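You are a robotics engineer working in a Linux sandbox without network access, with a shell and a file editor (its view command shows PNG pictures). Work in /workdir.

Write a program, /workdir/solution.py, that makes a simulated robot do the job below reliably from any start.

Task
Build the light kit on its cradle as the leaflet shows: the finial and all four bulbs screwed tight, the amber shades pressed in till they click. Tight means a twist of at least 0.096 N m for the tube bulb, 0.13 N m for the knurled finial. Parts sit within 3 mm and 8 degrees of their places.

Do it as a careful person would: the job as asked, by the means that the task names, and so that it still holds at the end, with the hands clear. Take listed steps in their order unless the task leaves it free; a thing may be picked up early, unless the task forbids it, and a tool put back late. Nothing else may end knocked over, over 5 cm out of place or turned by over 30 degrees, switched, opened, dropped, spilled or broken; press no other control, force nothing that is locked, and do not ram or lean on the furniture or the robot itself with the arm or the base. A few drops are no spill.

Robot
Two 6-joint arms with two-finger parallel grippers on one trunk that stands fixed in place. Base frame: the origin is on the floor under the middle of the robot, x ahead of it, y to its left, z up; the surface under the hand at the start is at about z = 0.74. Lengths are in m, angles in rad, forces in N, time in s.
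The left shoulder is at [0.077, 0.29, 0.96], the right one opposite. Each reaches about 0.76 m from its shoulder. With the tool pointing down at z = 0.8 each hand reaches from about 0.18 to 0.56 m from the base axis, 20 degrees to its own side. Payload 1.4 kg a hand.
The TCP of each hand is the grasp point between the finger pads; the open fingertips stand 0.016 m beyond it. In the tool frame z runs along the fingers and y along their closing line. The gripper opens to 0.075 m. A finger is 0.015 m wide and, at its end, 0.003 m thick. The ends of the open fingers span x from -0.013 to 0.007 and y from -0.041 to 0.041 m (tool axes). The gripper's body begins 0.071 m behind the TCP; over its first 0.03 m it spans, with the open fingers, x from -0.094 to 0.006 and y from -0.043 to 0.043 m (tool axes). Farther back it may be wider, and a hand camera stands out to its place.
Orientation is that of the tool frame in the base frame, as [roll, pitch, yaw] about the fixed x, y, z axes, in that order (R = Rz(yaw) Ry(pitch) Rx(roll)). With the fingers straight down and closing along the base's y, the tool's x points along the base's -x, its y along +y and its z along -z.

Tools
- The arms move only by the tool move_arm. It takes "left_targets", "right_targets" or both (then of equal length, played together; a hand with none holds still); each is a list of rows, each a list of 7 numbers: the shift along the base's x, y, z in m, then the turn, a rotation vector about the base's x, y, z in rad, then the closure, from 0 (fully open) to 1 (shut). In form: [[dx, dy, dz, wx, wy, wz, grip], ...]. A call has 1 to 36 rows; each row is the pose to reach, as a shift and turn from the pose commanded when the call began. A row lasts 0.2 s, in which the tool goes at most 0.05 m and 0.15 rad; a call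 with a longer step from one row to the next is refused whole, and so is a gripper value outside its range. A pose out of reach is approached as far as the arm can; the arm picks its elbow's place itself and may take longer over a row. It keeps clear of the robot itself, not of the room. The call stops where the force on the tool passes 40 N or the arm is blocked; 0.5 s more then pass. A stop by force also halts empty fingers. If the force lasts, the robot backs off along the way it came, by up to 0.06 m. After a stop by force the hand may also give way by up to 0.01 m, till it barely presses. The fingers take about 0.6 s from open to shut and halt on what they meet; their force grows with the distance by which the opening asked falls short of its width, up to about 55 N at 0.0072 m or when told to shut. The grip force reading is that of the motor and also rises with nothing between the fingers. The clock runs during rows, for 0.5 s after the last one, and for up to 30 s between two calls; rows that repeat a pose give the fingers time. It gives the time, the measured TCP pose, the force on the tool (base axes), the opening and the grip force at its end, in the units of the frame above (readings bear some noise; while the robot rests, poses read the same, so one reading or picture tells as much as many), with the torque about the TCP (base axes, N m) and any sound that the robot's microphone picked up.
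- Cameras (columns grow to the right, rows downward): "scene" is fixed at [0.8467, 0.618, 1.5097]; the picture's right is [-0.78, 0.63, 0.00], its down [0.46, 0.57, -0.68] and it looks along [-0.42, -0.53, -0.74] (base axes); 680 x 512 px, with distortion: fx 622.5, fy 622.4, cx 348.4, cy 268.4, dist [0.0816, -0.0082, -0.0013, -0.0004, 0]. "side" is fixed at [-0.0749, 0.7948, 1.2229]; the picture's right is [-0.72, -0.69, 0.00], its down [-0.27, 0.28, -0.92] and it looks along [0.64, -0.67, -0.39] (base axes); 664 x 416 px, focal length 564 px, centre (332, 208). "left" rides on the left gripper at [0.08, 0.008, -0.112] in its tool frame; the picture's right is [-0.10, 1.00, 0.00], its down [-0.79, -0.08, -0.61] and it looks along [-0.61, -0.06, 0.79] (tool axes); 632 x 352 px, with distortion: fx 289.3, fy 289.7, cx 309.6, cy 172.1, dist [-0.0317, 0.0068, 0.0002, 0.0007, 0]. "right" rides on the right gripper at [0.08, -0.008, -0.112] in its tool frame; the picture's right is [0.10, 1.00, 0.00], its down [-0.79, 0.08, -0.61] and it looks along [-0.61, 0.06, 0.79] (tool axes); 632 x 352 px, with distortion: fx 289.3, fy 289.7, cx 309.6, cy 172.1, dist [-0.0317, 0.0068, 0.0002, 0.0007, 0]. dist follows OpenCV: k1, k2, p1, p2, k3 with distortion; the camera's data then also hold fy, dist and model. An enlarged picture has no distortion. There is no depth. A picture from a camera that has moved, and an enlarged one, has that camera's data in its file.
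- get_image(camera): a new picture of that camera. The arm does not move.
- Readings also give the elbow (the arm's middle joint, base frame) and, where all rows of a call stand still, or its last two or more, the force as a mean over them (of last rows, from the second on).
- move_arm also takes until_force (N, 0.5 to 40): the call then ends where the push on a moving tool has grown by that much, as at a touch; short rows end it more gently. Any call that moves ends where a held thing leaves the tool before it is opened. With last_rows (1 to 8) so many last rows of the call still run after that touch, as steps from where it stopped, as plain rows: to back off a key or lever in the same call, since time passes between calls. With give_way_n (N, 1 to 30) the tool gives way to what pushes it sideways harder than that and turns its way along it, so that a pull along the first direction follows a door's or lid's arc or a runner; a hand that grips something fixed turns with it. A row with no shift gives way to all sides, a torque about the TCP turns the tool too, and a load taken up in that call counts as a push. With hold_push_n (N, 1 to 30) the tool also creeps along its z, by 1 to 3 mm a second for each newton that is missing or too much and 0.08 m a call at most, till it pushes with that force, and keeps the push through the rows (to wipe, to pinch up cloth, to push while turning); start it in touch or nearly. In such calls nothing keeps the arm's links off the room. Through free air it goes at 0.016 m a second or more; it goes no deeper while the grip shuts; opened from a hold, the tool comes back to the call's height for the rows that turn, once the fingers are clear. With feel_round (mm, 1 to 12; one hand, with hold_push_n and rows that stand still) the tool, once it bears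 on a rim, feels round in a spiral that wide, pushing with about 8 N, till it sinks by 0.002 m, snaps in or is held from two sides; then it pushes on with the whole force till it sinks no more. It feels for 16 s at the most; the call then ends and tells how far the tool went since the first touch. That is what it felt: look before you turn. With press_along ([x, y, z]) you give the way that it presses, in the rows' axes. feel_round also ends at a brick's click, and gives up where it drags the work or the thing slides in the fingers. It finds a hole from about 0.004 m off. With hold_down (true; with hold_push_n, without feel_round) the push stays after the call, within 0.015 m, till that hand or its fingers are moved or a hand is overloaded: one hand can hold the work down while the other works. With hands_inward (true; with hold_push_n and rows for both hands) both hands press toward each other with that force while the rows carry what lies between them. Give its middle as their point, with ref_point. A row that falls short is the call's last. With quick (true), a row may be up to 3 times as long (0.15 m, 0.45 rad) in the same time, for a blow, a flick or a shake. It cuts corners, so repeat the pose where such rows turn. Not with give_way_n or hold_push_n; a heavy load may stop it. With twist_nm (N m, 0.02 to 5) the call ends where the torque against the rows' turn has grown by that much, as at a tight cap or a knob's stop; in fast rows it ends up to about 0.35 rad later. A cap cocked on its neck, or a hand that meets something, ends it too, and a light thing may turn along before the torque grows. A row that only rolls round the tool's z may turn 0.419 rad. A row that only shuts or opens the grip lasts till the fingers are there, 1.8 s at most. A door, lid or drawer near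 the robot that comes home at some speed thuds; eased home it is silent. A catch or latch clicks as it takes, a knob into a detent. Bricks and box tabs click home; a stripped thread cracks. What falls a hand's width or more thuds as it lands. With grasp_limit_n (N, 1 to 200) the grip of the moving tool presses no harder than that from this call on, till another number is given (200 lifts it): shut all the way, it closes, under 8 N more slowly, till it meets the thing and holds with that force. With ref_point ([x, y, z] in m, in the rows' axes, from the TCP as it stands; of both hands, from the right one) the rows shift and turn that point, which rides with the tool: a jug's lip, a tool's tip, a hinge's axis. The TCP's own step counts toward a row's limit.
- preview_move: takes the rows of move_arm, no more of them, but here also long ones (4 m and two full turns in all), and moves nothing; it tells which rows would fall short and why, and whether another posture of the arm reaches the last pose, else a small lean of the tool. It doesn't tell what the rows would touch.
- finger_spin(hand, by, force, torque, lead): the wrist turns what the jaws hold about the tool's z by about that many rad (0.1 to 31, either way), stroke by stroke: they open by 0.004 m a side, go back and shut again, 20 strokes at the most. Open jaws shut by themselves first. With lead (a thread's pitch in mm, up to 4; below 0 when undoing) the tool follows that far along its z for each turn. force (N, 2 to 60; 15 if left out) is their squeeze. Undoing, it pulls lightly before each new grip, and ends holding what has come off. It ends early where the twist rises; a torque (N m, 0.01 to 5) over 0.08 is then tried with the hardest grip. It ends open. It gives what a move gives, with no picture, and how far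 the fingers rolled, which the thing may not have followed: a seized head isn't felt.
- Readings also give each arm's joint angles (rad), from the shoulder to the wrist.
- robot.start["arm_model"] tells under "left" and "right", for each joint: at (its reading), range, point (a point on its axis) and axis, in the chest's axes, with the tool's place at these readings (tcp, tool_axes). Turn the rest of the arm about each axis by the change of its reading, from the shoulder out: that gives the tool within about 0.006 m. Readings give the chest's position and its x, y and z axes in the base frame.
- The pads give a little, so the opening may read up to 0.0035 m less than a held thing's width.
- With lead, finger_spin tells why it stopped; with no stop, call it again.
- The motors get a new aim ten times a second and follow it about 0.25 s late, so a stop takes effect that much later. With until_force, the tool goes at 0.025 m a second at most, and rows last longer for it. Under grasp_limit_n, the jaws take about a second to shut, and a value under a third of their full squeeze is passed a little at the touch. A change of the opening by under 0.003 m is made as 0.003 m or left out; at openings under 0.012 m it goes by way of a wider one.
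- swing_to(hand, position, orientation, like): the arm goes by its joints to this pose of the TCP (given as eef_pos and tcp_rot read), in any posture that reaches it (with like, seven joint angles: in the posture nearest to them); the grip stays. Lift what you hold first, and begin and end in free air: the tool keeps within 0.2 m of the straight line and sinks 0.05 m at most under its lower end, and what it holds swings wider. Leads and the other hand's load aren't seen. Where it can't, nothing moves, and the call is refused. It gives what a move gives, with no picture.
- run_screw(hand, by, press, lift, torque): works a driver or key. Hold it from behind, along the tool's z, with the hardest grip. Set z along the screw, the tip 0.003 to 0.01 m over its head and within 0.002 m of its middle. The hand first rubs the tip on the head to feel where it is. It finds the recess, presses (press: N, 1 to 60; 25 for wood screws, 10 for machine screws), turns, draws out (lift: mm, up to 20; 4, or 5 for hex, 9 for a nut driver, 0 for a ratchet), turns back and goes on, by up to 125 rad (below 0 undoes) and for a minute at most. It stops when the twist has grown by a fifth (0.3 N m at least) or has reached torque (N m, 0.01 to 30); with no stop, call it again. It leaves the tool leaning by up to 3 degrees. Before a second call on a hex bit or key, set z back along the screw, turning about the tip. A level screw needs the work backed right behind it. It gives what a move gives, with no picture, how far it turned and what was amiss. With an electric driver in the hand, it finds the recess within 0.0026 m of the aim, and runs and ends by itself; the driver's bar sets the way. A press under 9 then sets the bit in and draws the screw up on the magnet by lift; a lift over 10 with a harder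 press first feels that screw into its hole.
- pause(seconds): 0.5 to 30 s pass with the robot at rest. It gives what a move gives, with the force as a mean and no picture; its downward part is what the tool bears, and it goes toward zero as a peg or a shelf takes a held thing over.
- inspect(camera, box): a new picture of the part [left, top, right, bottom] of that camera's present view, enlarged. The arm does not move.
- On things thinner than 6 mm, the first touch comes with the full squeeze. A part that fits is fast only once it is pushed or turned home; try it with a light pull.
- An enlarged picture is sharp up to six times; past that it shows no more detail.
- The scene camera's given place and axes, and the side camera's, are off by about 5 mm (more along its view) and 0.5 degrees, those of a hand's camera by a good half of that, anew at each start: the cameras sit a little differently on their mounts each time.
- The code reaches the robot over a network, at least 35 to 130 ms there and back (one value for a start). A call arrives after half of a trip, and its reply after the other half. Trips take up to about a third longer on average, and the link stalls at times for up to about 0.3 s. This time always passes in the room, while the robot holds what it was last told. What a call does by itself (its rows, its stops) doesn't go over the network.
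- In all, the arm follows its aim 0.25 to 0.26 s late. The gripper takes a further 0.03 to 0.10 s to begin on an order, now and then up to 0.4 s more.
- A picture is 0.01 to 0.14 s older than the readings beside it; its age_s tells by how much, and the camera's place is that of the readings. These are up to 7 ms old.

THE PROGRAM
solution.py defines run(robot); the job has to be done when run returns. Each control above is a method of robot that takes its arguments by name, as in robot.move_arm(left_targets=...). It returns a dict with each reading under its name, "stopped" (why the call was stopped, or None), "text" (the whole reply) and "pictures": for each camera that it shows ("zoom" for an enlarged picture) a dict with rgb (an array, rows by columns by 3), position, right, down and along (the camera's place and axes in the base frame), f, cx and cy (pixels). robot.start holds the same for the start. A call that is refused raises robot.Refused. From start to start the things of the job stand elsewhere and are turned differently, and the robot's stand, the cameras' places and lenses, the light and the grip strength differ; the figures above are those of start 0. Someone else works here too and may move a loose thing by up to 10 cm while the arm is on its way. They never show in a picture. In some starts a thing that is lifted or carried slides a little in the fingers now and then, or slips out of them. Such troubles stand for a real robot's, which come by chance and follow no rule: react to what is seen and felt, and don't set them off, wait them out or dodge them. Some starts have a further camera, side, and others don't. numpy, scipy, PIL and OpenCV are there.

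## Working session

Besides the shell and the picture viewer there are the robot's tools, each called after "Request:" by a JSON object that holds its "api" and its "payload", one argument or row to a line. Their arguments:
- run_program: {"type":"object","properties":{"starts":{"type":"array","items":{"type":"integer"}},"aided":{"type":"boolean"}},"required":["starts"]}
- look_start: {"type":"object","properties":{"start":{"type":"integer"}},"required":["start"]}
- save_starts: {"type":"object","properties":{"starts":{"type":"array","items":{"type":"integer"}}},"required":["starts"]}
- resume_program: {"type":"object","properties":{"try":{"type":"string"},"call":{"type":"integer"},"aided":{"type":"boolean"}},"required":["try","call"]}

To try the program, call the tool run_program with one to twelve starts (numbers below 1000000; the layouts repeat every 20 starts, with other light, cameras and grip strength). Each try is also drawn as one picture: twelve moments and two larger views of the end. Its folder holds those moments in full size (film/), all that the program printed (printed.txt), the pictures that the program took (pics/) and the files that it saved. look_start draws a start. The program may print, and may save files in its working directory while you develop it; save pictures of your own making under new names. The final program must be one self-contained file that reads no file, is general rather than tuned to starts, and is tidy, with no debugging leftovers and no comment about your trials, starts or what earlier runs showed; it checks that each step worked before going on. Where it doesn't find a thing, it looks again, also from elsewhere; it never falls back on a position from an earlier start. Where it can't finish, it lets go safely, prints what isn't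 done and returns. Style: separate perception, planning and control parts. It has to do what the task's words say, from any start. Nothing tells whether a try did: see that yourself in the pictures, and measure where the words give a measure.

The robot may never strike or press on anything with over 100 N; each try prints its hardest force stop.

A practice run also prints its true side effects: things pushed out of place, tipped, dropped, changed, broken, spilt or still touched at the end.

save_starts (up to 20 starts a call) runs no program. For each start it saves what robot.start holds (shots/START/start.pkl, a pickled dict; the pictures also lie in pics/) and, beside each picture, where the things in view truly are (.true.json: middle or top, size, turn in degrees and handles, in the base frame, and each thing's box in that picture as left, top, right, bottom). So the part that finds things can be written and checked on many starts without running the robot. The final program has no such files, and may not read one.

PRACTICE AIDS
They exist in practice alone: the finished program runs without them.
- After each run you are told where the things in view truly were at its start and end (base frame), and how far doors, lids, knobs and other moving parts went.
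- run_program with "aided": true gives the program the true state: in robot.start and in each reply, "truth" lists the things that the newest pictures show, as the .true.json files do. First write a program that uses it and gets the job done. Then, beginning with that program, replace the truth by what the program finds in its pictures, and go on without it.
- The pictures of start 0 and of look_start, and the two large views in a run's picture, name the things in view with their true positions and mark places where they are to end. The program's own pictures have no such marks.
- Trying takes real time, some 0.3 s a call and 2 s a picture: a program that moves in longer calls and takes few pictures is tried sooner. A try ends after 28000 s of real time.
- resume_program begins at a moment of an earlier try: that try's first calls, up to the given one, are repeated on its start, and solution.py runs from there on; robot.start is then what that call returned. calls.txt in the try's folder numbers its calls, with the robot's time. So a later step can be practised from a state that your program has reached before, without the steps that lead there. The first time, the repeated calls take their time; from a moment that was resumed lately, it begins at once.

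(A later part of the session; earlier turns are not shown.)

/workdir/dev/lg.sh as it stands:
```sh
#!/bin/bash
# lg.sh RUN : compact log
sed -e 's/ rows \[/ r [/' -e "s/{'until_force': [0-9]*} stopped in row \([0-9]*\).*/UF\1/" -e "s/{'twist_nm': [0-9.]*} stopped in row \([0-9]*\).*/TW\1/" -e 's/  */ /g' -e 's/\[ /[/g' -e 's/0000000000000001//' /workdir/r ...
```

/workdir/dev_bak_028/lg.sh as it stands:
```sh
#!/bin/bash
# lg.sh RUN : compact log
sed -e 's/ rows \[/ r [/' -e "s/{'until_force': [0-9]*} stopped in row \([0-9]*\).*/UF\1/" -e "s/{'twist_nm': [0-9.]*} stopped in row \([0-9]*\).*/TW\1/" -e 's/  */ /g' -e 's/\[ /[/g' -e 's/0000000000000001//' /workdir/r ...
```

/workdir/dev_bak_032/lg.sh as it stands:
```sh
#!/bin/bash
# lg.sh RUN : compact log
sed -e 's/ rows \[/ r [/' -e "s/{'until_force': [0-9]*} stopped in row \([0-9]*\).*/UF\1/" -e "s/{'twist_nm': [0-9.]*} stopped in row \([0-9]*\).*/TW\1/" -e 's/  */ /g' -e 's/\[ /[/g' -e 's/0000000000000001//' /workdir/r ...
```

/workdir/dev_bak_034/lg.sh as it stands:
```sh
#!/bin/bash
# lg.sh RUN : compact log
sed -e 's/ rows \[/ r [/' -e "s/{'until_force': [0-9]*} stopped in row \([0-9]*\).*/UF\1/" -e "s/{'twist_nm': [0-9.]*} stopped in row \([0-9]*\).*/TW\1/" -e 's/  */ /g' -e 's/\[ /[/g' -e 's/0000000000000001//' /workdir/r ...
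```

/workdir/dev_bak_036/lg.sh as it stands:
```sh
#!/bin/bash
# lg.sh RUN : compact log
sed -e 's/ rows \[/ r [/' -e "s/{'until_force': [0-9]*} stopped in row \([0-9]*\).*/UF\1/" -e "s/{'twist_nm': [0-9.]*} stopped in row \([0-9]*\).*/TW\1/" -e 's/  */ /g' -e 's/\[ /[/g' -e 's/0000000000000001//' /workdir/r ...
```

Request:
{"api": "run_program", "payload": {
  "starts": [97,99,101,102,104,105,106,107,108,109,110,111]
}}

```text
start 97: the program ran to its end; ended at 1682 s after 1254 calls; force stops 0; side effects: none; picture: runs/038_start97/film.png
truly, at the start (base frame, m): shade cup middle [0.593, -0.02, 0.755], turned -90.0 degrees; socket sleeve middle [0.413, 0.47, 0.766], turned -90.0 degrees; shade cup middle [0.593, -0.11, 0.755], turned -90.0 degrees; socket sleeve middle [0.413, 0.412, 0.766], turned -90.0 degrees; shade cup middle [0.503, -0.02, 0.755], turned -90.0 degrees; socket sleeve middle [0.413, 0.354, 0.766], turned -90.0 degrees; shade cup middle [0.503, -0.11, 0.755], turned -90.0 degrees; socket sleeve middle [0.413, 0.296, 0.766], turned -90.0 degrees; center cap middle [0.383, 0.16, 0.756], turned -90.0 degrees; finial neck middle [0.383, 0.228, 0.76], turned -90.0 degrees; tube bulb middle [0.413, 0.035, 0.79], turned 90.0 degrees; amber shade middle [0.593, 0.43, 0.799], turned 90.0 degrees; tube bulb middle [0.413, -0.028, 0.79], turned 90.0 degrees; amber shade middle [0.593, 0.335, 0.799], turned 90.0 degrees; tube bulb middle [0.413, -0.091, 0.79], turned 90.0 degrees; amber shade middle [0.498, 0.43, 0.799], turned 90.0 degrees
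truly, at the end (base frame, m): shade cup middle [0.448, 0.235, 0.801], turned -16.0 degrees; socket sleeve middle [0.596, 0.086, 0.815], turned -138.0 degrees; shade cup middle [0.447, 0.086, 0.801], turned -61.0 degrees; socket sleeve middle [0.595, 0.235, 0.815], turned -113.0 degrees; shade cup middle [0.595, 0.235, 0.801], turned -19.0 degrees; socket sleeve middle [0.448, 0.235, 0.815], turned -88.0 degrees; shade cup middle [0.596, 0.086, 0.801], turned -31.0 degrees; socket sleeve middle [0.447, 0.086, 0.815], turned -145.0 degrees; center cap middle [0.522, 0.16, 0.808], turned -100.0 degrees; finial neck middle [0.521, 0.161, 0.826], turned -100.0 degrees; tube bulb middle [0.447, 0.235, 0.856], turned -80.0 degrees; amber shade middle [0.595, 0.235, 0.848], turned 53.0 degrees; tube bulb middle [0.448, 0.086, 0.856], turned -145.0 degrees; amber shade middle [0.448, 0.235, 0.848], turned 116.0 degrees; tube bulb middle [0.596, 0.235, 0.856], turned -179.0 degrees; amber shade middle [0.596, 0.086, 0.848], turned 51.0 degrees
1254 calls 1682 s; 19 done;  the cap isn't where it should be;  the cap left the fingers;  the cup slid in the fingers; The light kit is built.

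start 99: the program ran to its end; ended at 1516 s after 1137 calls; force stops 0; side effects: none; picture: runs/038_start99/film.png
truly, at the start (base frame, m): shade cup middle [0.593, -0.02, 0.755], turned -90.0 degrees; socket sleeve middle [0.413, 0.47, 0.766], turned -90.0 degrees; shade cup middle [0.593, -0.11, 0.755], turned -90.0 degrees; socket sleeve middle [0.413, 0.412, 0.766], turned -90.0 degrees; shade cup middle [0.503, -0.02, 0.755], turned -90.0 degrees; socket sleeve middle [0.413, 0.354, 0.766], turned -90.0 degrees; shade cup middle [0.503, -0.11, 0.755], turned -90.0 degrees; socket sleeve middle [0.413, 0.296, 0.766], turned -90.0 degrees; center cap middle [0.383, 0.16, 0.756], turned -90.0 degrees; finial neck middle [0.383, 0.228, 0.76], turned -90.0 degrees; tube bulb middle [0.413, 0.035, 0.79], turned 90.0 degrees; amber shade middle [0.593, 0.43, 0.799], turned 90.0 degrees; tube bulb middle [0.413, -0.028, 0.79], turned 90.0 degrees; amber shade middle [0.593, 0.335, 0.799], turned 90.0 degrees; tube bulb middle [0.413, -0.091, 0.79], turned 90.0 degrees; amber shade middle [0.498, 0.43, 0.799], turned 90.0 degrees
truly, at the end (base frame, m): shade cup middle [0.449, 0.234, 0.801], turned -84.0 degrees; socket sleeve middle [0.597, 0.087, 0.815], turned -133.0 degrees; shade cup middle [0.448, 0.086, 0.801], turned -64.0 degrees; socket sleeve middle [0.597, 0.234, 0.815], turned -115.0 degrees; shade cup middle [0.598, 0.235, 0.801], turned -13.0 degrees; socket sleeve middle [0.449, 0.235, 0.815], turned -89.0 degrees; shade cup middle [0.597, 0.086, 0.801], turned -26.0 degrees; socket sleeve middle [0.448, 0.086, 0.815], turned -144.0 degrees; center cap middle [0.522, 0.16, 0.808], turned -79.0 degrees; finial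 neck middle [0.523, 0.161, 0.826], turned -101.0 degrees; tube bulb middle [0.448, 0.235, 0.856], turned -85.0 degrees; amber shade middle [0.598, 0.235, 0.848], turned 51.0 degrees; tube bulb middle [0.448, 0.087, 0.856], turned -145.0 degrees; amber shade middle [0.449, 0.234, 0.848], turned 75.0 degrees; tube bulb middle [0.597, 0.235, 0.856], turned -165.0 degrees; amber shade middle [0.597, 0.086, 0.848], turned 60.0 degrees
1137 calls 1516 s; 19 done;  the left hand is off its line; The light kit is built.

start 101: the program ran to its end; ended at 1530 s after 1137 calls; force stops 0; side effects: none; picture: runs/038_start101/film.png
truly, at the start (base frame, m): shade cup middle [0.593, -0.02, 0.755], turned -90.0 degrees; socket sleeve middle [0.413, 0.47, 0.766], turned -90.0 degrees; shade cup middle [0.593, -0.11, 0.755], turned -90.0 degrees; socket sleeve middle [0.413, 0.412, 0.766], turned -90.0 degrees; shade cup middle [0.503, -0.02, 0.755], turned -90.0 degrees; socket sleeve middle [0.413, 0.354, 0.766], turned -90.0 degrees; shade cup middle [0.503, -0.11, 0.755], turned -90.0 degrees; socket sleeve middle [0.413, 0.296, 0.766], turned -90.0 degrees; center cap middle [0.383, 0.16, 0.756], turned -90.0 degrees; finial neck middle [0.383, 0.228, 0.76], turned -90.0 degrees; tube bulb middle [0.413, 0.035, 0.79], turned 90.0 degrees; amber shade middle [0.593, 0.43, 0.799], turned 90.0 degrees; tube bulb middle [0.413, -0.028, 0.79], turned 90.0 degrees; amber shade middle [0.593, 0.335, 0.799], turned 90.0 degrees; tube bulb middle [0.413, -0.091, 0.79], turned 90.0 degrees; amber shade middle [0.498, 0.43, 0.799], turned 90.0 degrees
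truly, at the end (base frame, m): shade cup middle [0.45, 0.235, 0.801], turned -84.0 degrees; socket sleeve middle [0.597, 0.085, 0.815], turned -134.0 degrees; shade cup middle [0.449, 0.087, 0.801], turned -62.0 degrees; socket sleeve middle [0.599, 0.234, 0.815], turned -112.0 degrees; shade cup middle [0.599, 0.234, 0.801], turned -11.0 degrees; socket sleeve middle [0.45, 0.235, 0.815], turned -88.0 degrees; shade cup middle [0.598, 0.085, 0.801], turned -26.0 degrees; socket sleeve middle [0.449, 0.087, 0.815], turned -130.0 degrees; center cap middle [0.524, 0.161, 0.808], turned -80.0 degrees; finial neck middle [0.524, 0.16, 0.826], turned -95.0 degrees; tube bulb middle [0.45, 0.235, 0.856], turned -86.0 degrees; amber shade middle [0.599, 0.234, 0.848], turned 51.0 degrees; tube bulb middle [0.449, 0.086, 0.856], turned -145.0 degrees; amber shade middle [0.45, 0.235, 0.848], turned 75.0 degrees; tube bulb middle [0.598, 0.234, 0.856], turned -169.0 degrees; amber shade middle [0.598, 0.085, 0.848], turned 60.0 degrees
1137 calls 1530 s; 19 done; The light kit is built.

start 102: the program ran to its end; ended at 1530 s after 1143 calls; force stops 0; side effects: none; picture: runs/038_start102/film.png
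truly, at the start (base frame, m): shade cup middle [0.593, -0.02, 0.755], turned -90.0 degrees; socket sleeve middle [0.413, 0.47, 0.766], turned -90.0 degrees; shade cup middle [0.593, -0.11, 0.755], turned -90.0 degrees; socket sleeve middle [0.413, 0.412, 0.766], turned -90.0 degrees; shade cup middle [0.503, -0.02, 0.755], turned -90.0 degrees; socket sleeve middle [0.413, 0.354, 0.766], turned -90.0 degrees; shade cup middle [0.503, -0.11, 0.755], turned -90.0 degrees; socket sleeve middle [0.413, 0.296, 0.766], turned -90.0 degrees; center cap middle [0.383, 0.16, 0.756], turned -90.0 degrees; finial neck middle [0.383, 0.228, 0.76], turned -90.0 degrees; tube bulb middle [0.413, 0.035, 0.79], turned 90.0 degrees; amber shade middle [0.593, 0.43, 0.799], turned 90.0 degrees; tube bulb middle [0.413, -0.028, 0.79], turned 90.0 degrees; amber shade middle [0.593, 0.335, 0.799], turned 90.0 degrees; tube bulb middle [0.413, -0.091, 0.79], turned 90.0 degrees; amber shade middle [0.498, 0.43, 0.799], turned 90.0 degrees
truly, at the end (base frame, m): shade cup middle [0.45, 0.234, 0.801], turned -83.0 degrees; socket sleeve middle [0.597, 0.085, 0.815], turned -135.0 degrees; shade cup middle [0.449, 0.087, 0.801], turned -65.0 degrees; socket sleeve middle [0.599, 0.234, 0.815], turned -120.0 degrees; shade cup middle [0.599, 0.234, 0.801], turned -13.0 degrees; socket sleeve middle [0.45, 0.235, 0.815], turned -87.0 degrees; shade cup middle [0.597, 0.085, 0.801], turned -25.0 degrees; socket sleeve middle [0.449, 0.086, 0.815], turned -124.0 degrees; center cap middle [0.523, 0.16, 0.808], turned -83.0 degrees; finial neck middle [0.523, 0.161, 0.826], turned -108.0 degrees; tube bulb middle [0.449, 0.235, 0.856], turned -86.0 degrees; amber shade middle [0.597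, 0.085, 0.848], turned 100.0 degrees; tube bulb middle [0.448, 0.087, 0.856], turned -138.0 degrees; amber shade middle [0.449, 0.087, 0.848], turned 55.0 degrees; tube bulb middle [0.598, 0.234, 0.856], turned -165.0 degrees; amber shade middle [0.599, 0.234, 0.848], turned 45.0 degrees
1143 calls 1530 s; 19 done;  the finial isn't where it should be;  the bulb isn't where it should be; The light kit is built.

start 104: the program ran to its end; ended at 1623 s after 1185 calls; force stops 0; side effects: none; picture: runs/038_start104/film.png
truly, at the start (base frame, m): shade cup middle [0.593, -0.02, 0.755], turned -90.0 degrees; socket sleeve middle [0.413, 0.47, 0.766], turned -90.0 degrees; shade cup middle [0.593, -0.11, 0.755], turned -90.0 degrees; socket sleeve middle [0.413, 0.412, 0.766], turned -90.0 degrees; shade cup middle [0.503, -0.02, 0.755], turned -90.0 degrees; socket sleeve middle [0.413, 0.354, 0.766], turned -90.0 degrees; shade cup middle [0.503, -0.11, 0.755], turned -90.0 degrees; socket sleeve middle [0.413, 0.296, 0.766], turned -90.0 degrees; center cap middle [0.383, 0.16, 0.756], turned -90.0 degrees; finial neck middle [0.383, 0.228, 0.76], turned -90.0 degrees; tube bulb middle [0.413, 0.035, 0.79], turned 90.0 degrees; amber shade middle [0.593, 0.43, 0.799], turned 90.0 degrees; tube bulb middle [0.413, -0.028, 0.79], turned 90.0 degrees; amber shade middle [0.593, 0.335, 0.799], turned 90.0 degrees; tube bulb middle [0.413, -0.091, 0.79], turned 90.0 degrees; amber shade middle [0.498, 0.43, 0.799], turned 90.0 degrees
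truly, at the end (base frame, m): shade cup middle [0.45, 0.234, 0.801], turned -15.0 degrees; socket sleeve middle [0.597, 0.085, 0.815], turned -136.0 degrees; shade cup middle [0.449, 0.086, 0.801], turned -65.0 degrees; socket sleeve middle [0.599, 0.233, 0.815], turned -116.0 degrees; shade cup middle [0.599, 0.233, 0.801], turned -11.0 degrees; socket sleeve middle [0.45, 0.235, 0.815], turned -92.0 degrees; shade cup middle [0.597, 0.085, 0.801], turned -27.0 degrees; socket sleeve middle [0.448, 0.086, 0.815], turned -126.0 degrees; center cap middle [0.524, 0.16, 0.808], turned -81.0 degrees; finial neck middle [0.524, 0.16, 0.826], turned -95.0 degrees; tube bulb middle [0.45, 0.235, 0.856], turned -85.0 degrees; amber shade middle [0.599, 0.233, 0.848], turned 50.0 degrees; tube bulb middle [0.448, 0.086, 0.856], turned -144.0 degrees; amber shade middle [0.449, 0.086, 0.848], turned 53.0 degrees; tube bulb middle [0.598, 0.234, 0.856], turned -170.0 degrees; amber shade middle [0.597, 0.085, 0.848], turned 59.0 degrees
1185 calls 1623 s; 19 done; The light kit is built.

start 105: the program ran to its end; ended at 1719 s after 1285 calls; force stops 0; side effects: none; picture: runs/038_start105/film.png
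truly, at the start (base frame, m): shade cup middle [0.593, -0.02, 0.755], turned -90.0 degrees; socket sleeve middle [0.413, 0.47, 0.766], turned -90.0 degrees; shade cup middle [0.593, -0.11, 0.755], turned -90.0 degrees; socket sleeve middle [0.413, 0.412, 0.766], turned -90.0 degrees; shade cup middle [0.503, -0.02, 0.755], turned -90.0 degrees; socket sleeve middle [0.413, 0.354, 0.766], turned -90.0 degrees; shade cup middle [0.503, -0.11, 0.755], turned -90.0 degrees; socket sleeve middle [0.413, 0.296, 0.766], turned -90.0 degrees; center cap middle [0.383, 0.16, 0.756], turned -90.0 degrees; finial neck middle [0.383, 0.228, 0.76], turned -90.0 degrees; tube bulb middle [0.413, 0.035, 0.79], turned 90.0 degrees; amber shade middle [0.593, 0.43, 0.799], turned 90.0 degrees; tube bulb middle [0.413, -0.028, 0.79], turned 90.0 degrees; amber shade middle [0.593, 0.335, 0.799], turned 90.0 degrees; tube bulb middle [0.413, -0.091, 0.79], turned 90.0 degrees; amber shade middle [0.498, 0.43, 0.799], turned 90.0 degrees
truly, at the end (base frame, m): shade cup middle [0.448, 0.235, 0.801], turned -15.0 degrees; socket sleeve middle [0.596, 0.087, 0.815], turned -137.0 degrees; shade cup middle [0.448, 0.086, 0.801], turned -59.0 degrees; socket sleeve middle [0.596, 0.235, 0.815], turned -115.0 degrees; shade cup middle [0.597, 0.087, 0.801], turned -99.0 degrees; socket sleeve middle [0.448, 0.236, 0.815], turned -89.0 degrees; shade cup middle [0.596, 0.235, 0.801], turned 16.0 degrees; socket sleeve middle [0.448, 0.086, 0.815], turned -145.0 degrees; center cap middle [0.523, 0.161, 0.808], turned -86.0 degrees; finial neck middle [0.522, 0.162, 0.826], turned -96.0 degrees; tube bulb middle [0.448, 0.235, 0.856], turned 47.0 degrees; amber shade middle [0.596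, 0.235, 0.848], turned 53.0 degrees; tube bulb middle [0.448, 0.087, 0.856], turned -145.0 degrees; amber shade middle [0.448, 0.235, 0.848], turned 75.0 degrees; tube bulb middle [0.596, 0.235, 0.856], turned -169.0 degrees; amber shade middle [0.597, 0.087, 0.848], turned 58.0 degrees
1285 calls 1718 s; 19 done;  the cup isn't where it should be;  the left hand is off its line;  the cup isn't where it should be; The light kit is built.

start 106: the program ran to its end; ended at 1675 s after 1257 calls; force stops 0; side effects: none; picture: runs/038_start106/film.png
truly, at the start (base frame, m): shade cup middle [0.593, -0.02, 0.755], turned -90.0 degrees; socket sleeve middle [0.413, 0.47, 0.766], turned -90.0 degrees; shade cup middle [0.593, -0.11, 0.755], turned -90.0 degrees; socket sleeve middle [0.413, 0.412, 0.766], turned -90.0 degrees; shade cup middle [0.503, -0.02, 0.755], turned -90.0 degrees; socket sleeve middle [0.413, 0.354, 0.766], turned -90.0 degrees; shade cup middle [0.503, -0.11, 0.755], turned -90.0 degrees; socket sleeve middle [0.413, 0.296, 0.766], turned -90.0 degrees; center cap middle [0.383, 0.16, 0.756], turned -90.0 degrees; finial neck middle [0.383, 0.228, 0.76], turned -90.0 degrees; tube bulb middle [0.413, 0.035, 0.79], turned 90.0 degrees; amber shade middle [0.593, 0.43, 0.799], turned 90.0 degrees; tube bulb middle [0.413, -0.028, 0.79], turned 90.0 degrees; amber shade middle [0.593, 0.335, 0.799], turned 90.0 degrees; tube bulb middle [0.413, -0.091, 0.79], turned 90.0 degrees; amber shade middle [0.498, 0.43, 0.799], turned 90.0 degrees
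truly, at the end (base frame, m): shade cup middle [0.449, 0.235, 0.801], turned -36.0 degrees; shade cup middle [0.447, 0.087, 0.801], turned -65.0 degrees; socket sleeve middle [0.596, 0.235, 0.815], turned -110.0 degrees; shade cup middle [0.597, 0.086, 0.801], turned -102.0 degrees; socket sleeve middle [0.449, 0.235, 0.815], turned -88.0 degrees; shade cup middle [0.597, 0.235, 0.801], turned 20.0 degrees; socket sleeve middle [0.447, 0.087, 0.815], turned -130.0 degrees; center cap middle [0.523, 0.161, 0.808], turned -87.0 degrees; finial neck middle [0.523, 0.16, 0.826], turned -88.0 degrees; tube bulb middle [0.448, 0.235, 0.856], turned 45.0 degrees; amber shade middle [0.597, 0.235, 0.848], turned 51.0 degrees; tube bulb middle [0.448, 0.087, 0.856], turned -148.0 degrees; amber shade middle [0.449, 0.235, 0.848], turned 75.0 degrees; tube bulb middle [0.597, 0.235, 0.856], turned -170.0 degrees; amber shade middle [0.597, 0.086, 0.848], turned 59.0 degrees; tube bulb middle [0.596, 0.086, 0.856], turned 134.0 degrees
1257 calls 1675 s; 19 done;  the cap left the fingers;  the cup isn't where it should be;  the bulb slid in the fingers; The light kit is built.

start 107: the program ran to its end; ended at 1674 s after 1169 calls; force stops 0; side effects: none; picture: runs/038_start107/film.png
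truly, at the start (base frame, m): shade cup middle [0.593, -0.02, 0.755], turned -90.0 degrees; socket sleeve middle [0.413, 0.47, 0.766], turned -90.0 degrees; shade cup middle [0.593, -0.11, 0.755], turned -90.0 degrees; socket sleeve middle [0.413, 0.412, 0.766], turned -90.0 degrees; shade cup middle [0.503, -0.02, 0.755], turned -90.0 degrees; socket sleeve middle [0.413, 0.354, 0.766], turned -90.0 degrees; shade cup middle [0.503, -0.11, 0.755], turned -90.0 degrees; socket sleeve middle [0.413, 0.296, 0.766], turned -90.0 degrees; center cap middle [0.383, 0.16, 0.756], turned -90.0 degrees; finial neck middle [0.383, 0.228, 0.76], turned -90.0 degrees; tube bulb middle [0.413, 0.035, 0.79], turned 90.0 degrees; amber shade middle [0.593, 0.43, 0.799], turned 90.0 degrees; tube bulb middle [0.413, -0.028, 0.79], turned 90.0 degrees; amber shade middle [0.593, 0.335, 0.799], turned 90.0 degrees; tube bulb middle [0.413, -0.091, 0.79], turned 90.0 degrees; amber shade middle [0.498, 0.43, 0.799], turned 90.0 degrees
truly, at the end (base frame, m): shade cup middle [0.45, 0.235, 0.801], turned -15.0 degrees; shade cup middle [0.449, 0.086, 0.801], turned -65.0 degrees; socket sleeve middle [0.597, 0.235, 0.815], turned -115.0 degrees; shade cup middle [0.598, 0.086, 0.801], turned -100.0 degrees; socket sleeve middle [0.45, 0.235, 0.815], turned -89.0 degrees; shade cup middle [0.598, 0.235, 0.801], turned 15.0 degrees; socket sleeve middle [0.448, 0.087, 0.815], turned -145.0 degrees; center cap middle [0.524, 0.161, 0.808], turned -81.0 degrees; finial neck middle [0.523, 0.161, 0.826], turned -95.0 degrees; tube bulb middle [0.449, 0.235, 0.856], turned -91.0 degrees; amber shade middle [0.598, 0.235, 0.848], turned 51.0 degrees; tube bulb middle [0.449, 0.087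, 0.856], turned -144.0 degrees; amber shade middle [0.45, 0.235, 0.848], turned 105.0 degrees; tube bulb middle [0.597, 0.235, 0.856], turned -169.0 degrees; amber shade middle [0.598, 0.086, 0.848], turned 59.0 degrees; tube bulb middle [0.597, 0.086, 0.856], turned 141.0 degrees
1169 calls 1674 s; 19 done; The light kit is built.

start 108: the program ran to its end; ended at 1589 s after 1207 calls; force stops 0; side effects: none; picture: runs/038_start108/film.png
truly, at the start (base frame, m): shade cup middle [0.593, -0.02, 0.755], turned -90.0 degrees; socket sleeve middle [0.413, 0.47, 0.766], turned -90.0 degrees; shade cup middle [0.593, -0.11, 0.755], turned -90.0 degrees; socket sleeve middle [0.413, 0.412, 0.766], turned -90.0 degrees; shade cup middle [0.503, -0.02, 0.755], turned -90.0 degrees; socket sleeve middle [0.413, 0.354, 0.766], turned -90.0 degrees; shade cup middle [0.503, -0.11, 0.755], turned -90.0 degrees; socket sleeve middle [0.413, 0.296, 0.766], turned -90.0 degrees; center cap middle [0.383, 0.16, 0.756], turned -90.0 degrees; finial neck middle [0.383, 0.228, 0.76], turned -90.0 degrees; tube bulb middle [0.413, 0.035, 0.79], turned 90.0 degrees; amber shade middle [0.593, 0.43, 0.799], turned 90.0 degrees; tube bulb middle [0.413, -0.028, 0.79], turned 90.0 degrees; amber shade middle [0.593, 0.335, 0.799], turned 90.0 degrees; tube bulb middle [0.413, -0.091, 0.79], turned 90.0 degrees; amber shade middle [0.498, 0.43, 0.799], turned 90.0 degrees
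truly, at the end (base frame, m): shade cup middle [0.448, 0.235, 0.801], turned -12.0 degrees; socket sleeve middle [0.596, 0.086, 0.815], turned -135.0 degrees; shade cup middle [0.449, 0.086, 0.801], turned -65.0 degrees; socket sleeve middle [0.597, 0.235, 0.815], turned -109.0 degrees; shade cup middle [0.597, 0.086, 0.801], turned -99.0 degrees; socket sleeve middle [0.448, 0.235, 0.815], turned -90.0 degrees; shade cup middle [0.597, 0.234, 0.801], turned 8.0 degrees; socket sleeve middle [0.449, 0.086, 0.815], turned -145.0 degrees; center cap middle [0.522, 0.16, 0.808], turned -81.0 degrees; finial neck middle [0.522, 0.161, 0.826], turned -101.0 degrees; tube bulb middle [0.448, 0.235, 0.856], turned -80.0 degrees; amber shade middle [0.597, 0.234, 0.848], turned 55.0 degrees; tube bulb middle [0.448, 0.087, 0.856], turned -165.0 degrees; amber shade middle [0.449, 0.235, 0.848], turned 69.0 degrees; tube bulb middle [0.597, 0.235, 0.856], turned -175.0 degrees; amber shade middle [0.597, 0.086, 0.848], turned 55.0 degrees
1207 calls 1589 s; 19 done;  the cup left the fingers;  the shade slid in the fingers; The light kit is built.

start 109: the program ran to its end; ended at 1501 s after 1125 calls; force stops 0; side effects: none; picture: runs/038_start109/film.png
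truly, at the start (base frame, m): shade cup middle [0.593, -0.02, 0.755], turned -90.0 degrees; socket sleeve middle [0.413, 0.47, 0.766], turned -90.0 degrees; shade cup middle [0.593, -0.11, 0.755], turned -90.0 degrees; socket sleeve middle [0.413, 0.412, 0.766], turned -90.0 degrees; shade cup middle [0.503, -0.02, 0.755], turned -90.0 degrees; socket sleeve middle [0.413, 0.354, 0.766], turned -90.0 degrees; shade cup middle [0.503, -0.11, 0.755], turned -90.0 degrees; socket sleeve middle [0.413, 0.296, 0.766], turned -90.0 degrees; center cap middle [0.383, 0.16, 0.756], turned -90.0 degrees; finial neck middle [0.383, 0.228, 0.76], turned -90.0 degrees; tube bulb middle [0.413, 0.035, 0.79], turned 90.0 degrees; amber shade middle [0.593, 0.43, 0.799], turned 90.0 degrees; tube bulb middle [0.413, -0.028, 0.79], turned 90.0 degrees; amber shade middle [0.593, 0.335, 0.799], turned 90.0 degrees; tube bulb middle [0.413, -0.091, 0.79], turned 90.0 degrees; amber shade middle [0.498, 0.43, 0.799], turned 90.0 degrees
truly, at the end (base frame, m): shade cup middle [0.448, 0.234, 0.801], turned -86.0 degrees; socket sleeve middle [0.596, 0.086, 0.815], turned -135.0 degrees; shade cup middle [0.448, 0.086, 0.801], turned -65.0 degrees; socket sleeve middle [0.597, 0.235, 0.815], turned -115.0 degrees; shade cup middle [0.597, 0.235, 0.801], turned -8.0 degrees; socket sleeve middle [0.448, 0.234, 0.815], turned -89.0 degrees; shade cup middle [0.597, 0.086, 0.801], turned -24.0 degrees; socket sleeve middle [0.448, 0.086, 0.815], turned -145.0 degrees; center cap middle [0.522, 0.16, 0.808], turned -80.0 degrees; finial neck middle [0.522, 0.161, 0.826], turned -104.0 degrees; tube bulb middle [0.448, 0.235, 0.856], turned -85.0 degrees; amber shade middle [0.597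, 0.235, 0.848], turned 51.0 degrees; tube bulb middle [0.448, 0.086, 0.856], turned -144.0 degrees; amber shade middle [0.448, 0.234, 0.848], turned 80.0 degrees; tube bulb middle [0.596, 0.235, 0.856], turned -165.0 degrees; amber shade middle [0.597, 0.086, 0.848], turned 60.0 degrees
1125 calls 1502 s; 19 done; The light kit is built.

start 110: the program ran to its end; ended at 1724 s after 1343 calls; force stops 0; side effects: none; picture: runs/038_start110/film.png
truly, at the start (base frame, m): shade cup middle [0.593, -0.02, 0.755], turned -90.0 degrees; socket sleeve middle [0.413, 0.47, 0.766], turned -90.0 degrees; shade cup middle [0.593, -0.11, 0.755], turned -90.0 degrees; socket sleeve middle [0.413, 0.412, 0.766], turned -90.0 degrees; shade cup middle [0.503, -0.02, 0.755], turned -90.0 degrees; socket sleeve middle [0.413, 0.354, 0.766], turned -90.0 degrees; shade cup middle [0.503, -0.11, 0.755], turned -90.0 degrees; socket sleeve middle [0.413, 0.296, 0.766], turned -90.0 degrees; center cap middle [0.383, 0.16, 0.756], turned -90.0 degrees; finial neck middle [0.383, 0.228, 0.76], turned -90.0 degrees; tube bulb middle [0.413, 0.035, 0.79], turned 90.0 degrees; amber shade middle [0.593, 0.43, 0.799], turned 90.0 degrees; tube bulb middle [0.413, -0.028, 0.79], turned 90.0 degrees; amber shade middle [0.593, 0.335, 0.799], turned 90.0 degrees; tube bulb middle [0.413, -0.091, 0.79], turned 90.0 degrees; amber shade middle [0.498, 0.43, 0.799], turned 90.0 degrees
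truly, at the end (base frame, m): shade cup middle [0.448, 0.235, 0.801], turned -84.0 degrees; socket sleeve middle [0.597, 0.086, 0.815], turned -135.0 degrees; shade cup middle [0.449, 0.087, 0.801], turned -75.0 degrees; socket sleeve middle [0.596, 0.235, 0.815], turned -120.0 degrees; shade cup middle [0.596, 0.235, 0.801], turned -16.0 degrees; socket sleeve middle [0.448, 0.235, 0.815], turned -89.0 degrees; shade cup middle [0.597, 0.086, 0.801], turned -31.0 degrees; socket sleeve middle [0.449, 0.087, 0.815], turned -145.0 degrees; center cap middle [0.522, 0.16, 0.808], turned -85.0 degrees; finial neck middle [0.522, 0.161, 0.826], turned -99.0 degrees; tube bulb middle [0.448, 0.235, 0.856], turned -84.0 degrees; amber shade middle [0.597, 0.086, 0.848], turned 104.0 degrees; tube bulb middle [0.448, 0.087, 0.856], turned -140.0 degrees; amber shade middle [0.449, 0.087, 0.848], turned 62.0 degrees; tube bulb middle [0.596, 0.235, 0.856], turned -174.0 degrees; amber shade middle [0.596, 0.235, 0.848], turned 50.0 degrees
1343 calls 1724 s; 19 done;  the finial slid in the fingers;  the left hand is off its line;  the shade doesn't go down onto the far left shade; The light kit is built.

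start 111: the program ran to its end; ended at 1646 s after 1216 calls; force stops 0; side effects: none; picture: runs/038_start111/film.png
truly, at the start (base frame, m): shade cup middle [0.593, -0.02, 0.755], turned -90.0 degrees; socket sleeve middle [0.413, 0.47, 0.766], turned -90.0 degrees; shade cup middle [0.593, -0.11, 0.755], turned -90.0 degrees; socket sleeve middle [0.413, 0.412, 0.766], turned -90.0 degrees; shade cup middle [0.503, -0.02, 0.755], turned -90.0 degrees; socket sleeve middle [0.413, 0.354, 0.766], turned -90.0 degrees; shade cup middle [0.503, -0.11, 0.755], turned -90.0 degrees; socket sleeve middle [0.413, 0.296, 0.766], turned -90.0 degrees; center cap middle [0.383, 0.16, 0.756], turned -90.0 degrees; finial neck middle [0.383, 0.228, 0.76], turned -90.0 degrees; tube bulb middle [0.413, 0.035, 0.79], turned 90.0 degrees; amber shade middle [0.593, 0.43, 0.799], turned 90.0 degrees; tube bulb middle [0.413, -0.028, 0.79], turned 90.0 degrees; amber shade middle [0.593, 0.335, 0.799], turned 90.0 degrees; tube bulb middle [0.413, -0.091, 0.79], turned 90.0 degrees; amber shade middle [0.498, 0.43, 0.799], turned 90.0 degrees
truly, at the end (base frame, m): shade cup middle [0.448, 0.086, 0.801], turned -91.0 degrees; socket sleeve middle [0.596, 0.086, 0.815], turned -129.0 degrees; shade cup middle [0.597, 0.086, 0.801], turned -77.0 degrees; socket sleeve middle [0.596, 0.235, 0.815], turned -109.0 degrees; shade cup middle [0.597, 0.235, 0.801], turned -11.0 degrees; socket sleeve middle [0.448, 0.234, 0.815], turned -90.0 degrees; shade cup middle [0.448, 0.235, 0.801], turned -96.0 degrees; socket sleeve middle [0.447, 0.087, 0.815], turned -147.0 degrees; center cap middle [0.521, 0.16, 0.808], turned -80.0 degrees; finial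 neck middle [0.521, 0.16, 0.826], turned -102.0 degrees; tube bulb middle [0.448, 0.235, 0.856], turned -85.0 degrees; amber shade middle [0.597, 0.235, 0.848], turned 51.0 degrees; tube bulb middle [0.448, 0.086, 0.856], turned -143.0 degrees; amber shade middle [0.448, 0.235, 0.848], turned 75.0 degrees; tube bulb middle [0.596, 0.235, 0.856], turned -169.0 degrees; amber shade middle [0.597, 0.086, 0.848], turned 60.0 degrees
1216 calls 1646 s; 19 done; The light kit is built.
```

```bash
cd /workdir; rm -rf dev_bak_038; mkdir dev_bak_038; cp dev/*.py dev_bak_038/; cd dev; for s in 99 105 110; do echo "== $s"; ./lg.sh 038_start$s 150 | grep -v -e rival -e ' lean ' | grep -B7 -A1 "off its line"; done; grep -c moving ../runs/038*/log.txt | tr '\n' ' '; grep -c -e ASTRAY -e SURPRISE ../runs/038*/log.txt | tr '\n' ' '
```

```text
== 99
[953 1312s] down #188 shade [74.1 -73.2 50. ] tilt [-0.2 -0.1] sup 0.77
[957 1314s] seen #189 shade [73.6 -74.3 51. ] tilt [1.1 -0.5] sup 0.79
[957 1314s] PLAN far right shade left [74. -74.] c0.80 h78 l40 b0 -20/39 -20/40 [-70. -20.]
[959 1317s] JUMP shade 0.16>0.12 [0. 0. -2.5 0. 0. 0. ]
[960 1317s] seen #190 shade [73.6 -74.3 49.1] tilt [0.6 -0.3] sup 0.75
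[965 1322s] seen #191 shade [73.8 -74.3 49.8] tilt [0.3 -0.3] sup 0.54
[965 1322s] line [-1.92 -0.19 -13.17 6.56 6.94 -1.63]
Setback: the left hand is off its line
[968 1325s] PLAN far right shade left [74. -74.] c0.79 h78 l40 b0 -20/40 -20/40 [-70. -20.]
== 105
[323 443s] JUMP cup 0.13>0.09 [1. -8. 0. 0. 0. 0.]
[324 443s] look 80 left 1245 pts 0.11 cup0.19 bulb0.05 bulb0.07 cup0.01 cup0.03
[324 443s] ASTRAY
[325 443s] JUMP cup 0.28>0.11 [-8. 8. 0. 0. 0. 0.]
[326 443s] seen #81 cup [-20.2 -178.6 0.3] tilt [0.1 0.1] sup 0.70
[332 450s] seen #82 cup [-19.9 -180. 0.2] tilt [-0. 0.1] sup 0.78
[332 450s] line [-5.92 -6.13 -9.22 5.28 3.21 -29.49]
Setback: the left hand is off its line
[335 454s] PLAN far right cup left [-20. -180.] c1.69 h8 l40 b13 -10/40 -20/40 [-70. -15.]
== 110
[608 728s] sits #132 bulb [76.3 -74. 77.5] tilt [-0.2 0.3] sup 0.74
[613 738s] moving 2.153219752879181
[615 738s] seen #133 bulb [74.8 -74.5 76.2] tilt [0.3 -0.2] sup 0.80
[615 738s] PLAN far right bulb left [75. -75.] c1.64 h46 l40 b0 -20/40 -25/40 [-70. 25.]
[618 742s] seen #134 bulb [74.8 -74.5 76.2] tilt [0.3 -0.3] sup 0.66
[622 746s] seen #135 bulb [74.8 -74.4 76.3] tilt [0.4 -0.5] sup 0.80
[622 746s] line [-1.86 1.62 -15.07 4.71 18.54 -0.09]
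Setback: the left hand is off its line
[625 749s] PLAN far right bulb left [75. -74.] c1.64 h46 l40 b0 -20/40 -25/40 [-70. 25.]
../runs/038_start101/log.txt:12 ../runs/038_start102/log.txt:10 ../runs/038_start104/log.txt:14 ../runs/038_start105/log.txt:21 ../runs/038_start106/log.txt:20 ../runs/038_start107/log.txt:26 ../runs/038_start108/log.txt:5 ../runs/038_start109/log.txt:8 ../runs/038_start110/log.txt:17 ../runs/038_start111/log.txt:19 ../runs/038_start97/log.txt:12 ../runs/038_start99/log.txt:6 ../runs/038_start101/log.txt:0 ../runs/038_start102/log.txt:0 ../runs/038_start104/log.txt:0 ../runs/038_start105/log.txt:13 ../runs/038_start106/log.txt:0 ../runs/038_start107/log.txt:0 ../runs/038_start108/log.txt:0 ../runs/038_start109/log.txt:0 ../runs/038_start110/log.txt:0 ../runs/038_start111/log.txt:0 ../runs/038_start97/log.txt:0 ../runs/038_start99/log.txt:0 
```

```bash
cd /workdir/dev; for s in 97 102 105 106; do echo "== $s"; ./lg.sh 038_start$s 130 | grep -v -e rival -e ' lean ' -e moving | grep -B4 -A3 "isn't where"; done; echo == 110;  ./lg.sh 038_start110 150 | grep -v -e rival -e ' lean ' -e moving | grep -B32 -A22 "doesn't go down"
```

```text
== 97
[49 45s] PLAN cap left [-140. -0.] c0.44 h5 l15 b14 -25/15 -20/15 [-120. 85.]
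[52 53s] look 28 left 958 pts 0.50 cap0.00
[53 53s] audit cap [-140.1 -0.1 0.26] sup 0.00 score 0.01
[53 53s] unseen #28 cap [-140.1 -0.1 0.3] tilt [-0. 0.] sup 0.00
Setback: the cap isn't where it should be
[59 58s] fitted #30 cap [-96.1 0.2 0.1] tilt [0. -0.] sup 0.88
[59 58s] missing []
[59 58s] PLAN cap left [-96. 0.] c1.47 h5 l15 b14 0/15 -20/15 [-120. 80.]
== 102
[105 101s] PLAN finial left [-140. -68.] c0.75 h9 l25 b11 -35/25 -20/25 [-110. 75.]
[108 105s] look 42 left 924 pts 0.61 finial0.00
[109 105s] audit finial [-140. -68.26 0.05] sup 0.00 score 0.02
[109 105s] unseen #42 finial [-140. -68.3 0.1] tilt [0. 0.] sup 0.00
Setback: the finial isn't where it should be
[115 110s] fitted #44 finial [-164.4 -129.4 -0. ] tilt [0. 0.] sup 0.72
[115 110s] missing []
[115 110s] PLAN finial left [-164. -129.] c0.79 h9 l25 b11 -25/25 -20/25 [-110. 75.]
--
[650 830s] down #139 bulb [74.2 73.8 76. ] tilt [-0.3 -0.2] sup 0.63
[652 830s] sits #140 bulb [75.1 74.7 77.2] tilt [-0.3 -0.3] sup 0.66
[658 838s] look 141 left 1308 pts 0.29 bulb0.10
[658 838s] unseen #141 bulb [74.2 74.2 76.2] tilt [-0. 0.] sup 0.10
Setback: the bulb isn't where it should be
[664 844s] fitted #143 bulb [74.5 74.3 76.4] tilt [0. 0.] sup 0.89
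[664 844s] missing []
[664 844s] PLAN far left bulb left [75. 74.] c1.10 h46 l30 b0 -5/30 -5/30 [-70. 55.]
== 105
[308 414s] mount [0.08 -2.38 2.05 0.82 5.24 1.22]
[311 421s] look 76 right 1380 pts 0.46 cup0.04
[312 421s] audit cup [70.25 -270.03 0.07] sup 0.04 score 0.05
[312 421s] unseen #76 cup [70.3 -270. 0.1] tilt [-0. 0.] sup 0.04
Setback: the cup isn't where it should be
[318 427s] fitted #78 cup [68.9 -320.6 -0.2] tilt [-0. -0.] sup 0.72
[318 427s] missing []
[318 427s] PLAN far right cup left [-20. -180.] c1.76 h8 l40 b13 -10/40 -20/40 [-60. -15.]
--
[399 521s] look 95 right 789 pts 0.11 cup0.06 cup0.03
[400 521s] audit cup [70.24 -179.94 0.08] sup 0.06 score 0.09
[401 521s] audit cup [68.23 -321.16 0.56] sup 0.03 score 0.08
[401 521s] unseen #95 cup [68.2 -321.2 0.6] tilt [-0. 0.] sup 0.03
Setback: the cup isn't where it should be
[407 528s] fitted #97 cup [70.2 -180.9 -0.1] tilt [0. 0.] sup 0.78
[408 528s] fitted #98 cup [69.1 -321.1 -0.2] tilt [-0. -0.] sup 0.75
[408 528s] missing []
== 106
[389 501s] PLAN board[-23. -141. 0.][0. 0. 1.] right [71. -180.] c1.45 h8 l40 b13 35/40 90/40 [85. 100.]
[392 506s] look 87 right 971 pts 0.32 cup0.00
[393 506s] audit cup [70.53 -180.13 0.12] sup 0.00 score 0.02
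[393 506s] unseen #87 cup [70.5 -180.1 0.1] tilt [-0. 0.] sup 0.00
Setback: the cup isn't where it should be
[399 512s] fitted #89 cup [14.6 -149.9 -0. ] tilt [-0. -0.] sup 0.82
[399 512s] missing []
[399 512s] PLAN near left cup left [15. -150.] c2.37 h8 l25 b12 -60/25 -10/25 [-110. 95.]
== 110
[1080 1449s] l 24 r [74.13 -73.79 125.83] F [1.1 -0.8 1.7] T [-0.03 0.06 -0.05] w 57.4 g 41 heard: snap
[1084 1451s] pressed #206 shade [74.6 -74.3 49.3] tilt [-0.4 0.1] sup 0.76
Done: far right shade
[1084 1451s] PLAN far left shade left [-25. 270.] c0.90 h78 l40 b0 15/40 -25/40 [-45. -20.]
[1087 1456s] seen #207 shade [-25.2 270.4 -0.2] tilt [-0.1 -0. ] sup 0.79
[1092 1460s] seen #208 shade [-25.5 270.4 -0.2] tilt [-0.1 -0. ] sup 0.81
[1092 1460s] line [-0.91 0.42 -0.06 -1.18 -2.96 -0.58]
[1097 1465s] held #209 shade [-37.5 266.5 27. ] tilt [2.4 0.8] sup 0.90
[1111 1478s] unsettled [0.07 0.66 -0.46 -2.61 1.07 -1.66] [0.98 -1.44 -2.77 -5.19 1.32 1.85]
[1111 1478s] over #211 shade [74.3 73.8 151.5] tilt [-0.1 -0.1] sup 0.77
[1113 1483s] down #211 shade [73.9 73.4 72.2] tilt [-0.6 -0. ] sup 0.77
[1114 1483s] JUMP shade 0.27>0.21 [-2.36 1.1 0.99 14.69 31.66 0.23]
[1120 1488s] over #213 shade [73.6 74.1 66.2] tilt [-0. 0.3] sup 0.85
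[1121 1490s] l 3 r [77.56 75.19 134.15] F [0.2 0. -0.4] T [0.06 0.03 0.02] w 56.6 g 42 UF3
[1122 1491s] l 2 r [77.56 76.96 133.61] F [-2.1 0.2 -0.5] T [0.01 -0.03 -0.01] w 56.6 g 41 UF2
[1122 1491s] down #213 shade [80.6 75.8 58.4] tilt [-1.2 0.4] sup 0.85
[1132 1498s] over #215 shade [73.9 75. 65.7] tilt [-0.3 0.1] sup 0.88
[1133 1500s] l 3 r [74.11 75.68 133.4 ] F [-0.5 -0.3 -0.9] T [-0.02 -0.01 0. ] w 56.6 g 41 UF3
[1134 1501s] l 2 r [74.13 75.71 133.57] F [-1.5 -0.4 -0.6] T [-0.04 -0.01 0. ] w 56.6 g 41 UF2
[1134 1501s] down #215 shade [77.2 74.7 58.4] tilt [-1.1 0.3] sup 0.88
[1143 1507s] over #217 shade [75. 73.4 64.1] tilt [-0.2 0.2] sup 0.88
[1144 1509s] l 3 r [76.35 73.25 133.64] F [-2. -0.5 0.6] T [-0.01 0.01 -0.03] w 56.6 g 42 UF3
[1145 1510s] l 2 r [76.6 72.84 133.48] F [-1.8 0.1 1.6] T [-0.09 0.01 -0.02] w 56.6 g 42 UF2
[1145 1510s] down #217 shade [79.5 71.7 58.3] tilt [-1. 0.4] sup 0.88
[1154 1517s] over #219 shade [71. 75.4 63. ] tilt [-0.1 0.1] sup 0.90
[1155 1519s] l 2 r [73.27 76.05 132.69] F [-0.9 0.7 0.7] T [-0.03 -0.07 0. ] w 56.6 g 42 UF2
[1156 1520s] l 2 r [73.34 76.47 132.5 ] F [-1.1 -0.2 -1. ] T [0.01 -0.03 -0.01] w 56.6 g 41 UF2
[1156 1520s] down #219 shade [77. 75.5 57.3] tilt [-1.6 0.3] sup 0.90
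[1163 1524s] over #221 shade [75.1 73.6 66.5] tilt [0.4 -0.1] sup 0.85
[1164 1527s] l 3 r [77.12 73.59 133.84] F [-0.1 0. 1.3] T [-0.02 0.05 0.01] w 56.6 g 41 UF3
[1165 1528s] l 2 r [77.05 72.78 133.93] F [0.6 0. 0.2] T [-0.03 0.04 0.01] w 56.6 g 42 UF2
[1165 1528s] down #221 shade [80.3 71.8 58.8] tilt [-1.3 0.3] sup 0.85
Setback: the shade doesn't go down onto the far left shade
[1179 1542s] over #223 shade [-26.2 269.9 4. ] tilt [0. 0.] sup 0.93
[1182 1544s] l 1 r [-23.21 271.19 76.82] F [-0.3 -0.6 0.2] T [-0.03 0.05 -0.06] w 56.6 g 41 UF1
[1182 1544s] down #223 shade [-20.7 271.9 1.6] tilt [-0.8 -0.2] sup 0.93
[1185 1547s] JUMP shade 0.35>0.20 [5. 3. 0. 0. 0. 0.]
[1186 1547s] seen #224 shade [-19.8 273.5 0. ] tilt [-0.6 0. ] sup 0.85
[1186 1547s] PLAN far left shade left [-20. 273.] c0.89 h78 l40 b0 15/41 -25/40 [-45. -20.]
[1189 1550s] seen #225 shade [-19.7 273.3 -0. ] tilt [-0.4 0. ] sup 0.79
[1193 1554s] seen #226 shade [-20. 273.3 0. ] tilt [-0.4 0. ] sup 0.83
[1193 1554s] line [-1.09 -1.28 0.63 -1.14 0.35 3.37]
[1200 1560s] held #227 shade [-32.2 270.5 29.6] tilt [1.9 0.8] sup 0.90
[1202 1565s] JUMP shade 0.19>0.14 [0. 0. -7. 0. 0. 0.]
[1210 1571s] over #229 shade [74. 73.7 149.3] tilt [0.1 -0. ] sup 0.72
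[1213 1576s] down #229 shade [75. 75.1 69.8] tilt [-0. 0.2] sup 0.72
[1220 1581s] over #231 shade [74.4 75.1 62.8] tilt [-0.1 -0. ] sup 0.72
[1221 1583s] l 2 r [74.56 72.82 134.76] F [-0.9 0.6 -0.1] T [-0.05 0.02 0.01] w 56.6 g 41 UF2
[1221 1583s] down #231 shade [74.1 73.8 49.7] tilt [-0.7 -0.1] sup 0.72
[1225 1586s] seen #232 shade [74.3 74.1 50.1] tilt [-0. 0.1] sup 0.75
[1225 1586s] PLAN far left shade left [74. 74.] c0.54 h78 l30 b0 -5/30 -5/30 [-65. 50.]
[1228 1589s] seen #233 shade [74.3 74. 50. ] tilt [-0. 0.1] sup 0.77
[1232 1593s] seen #234 shade [74.4 74. 50. ] tilt [-0. 0.] sup 0.74
[1232 1593s] line [-1.92 -0.1 -2.17 -2.82 -2.79 -1.13]
[1238 1599s] press 24.0
```

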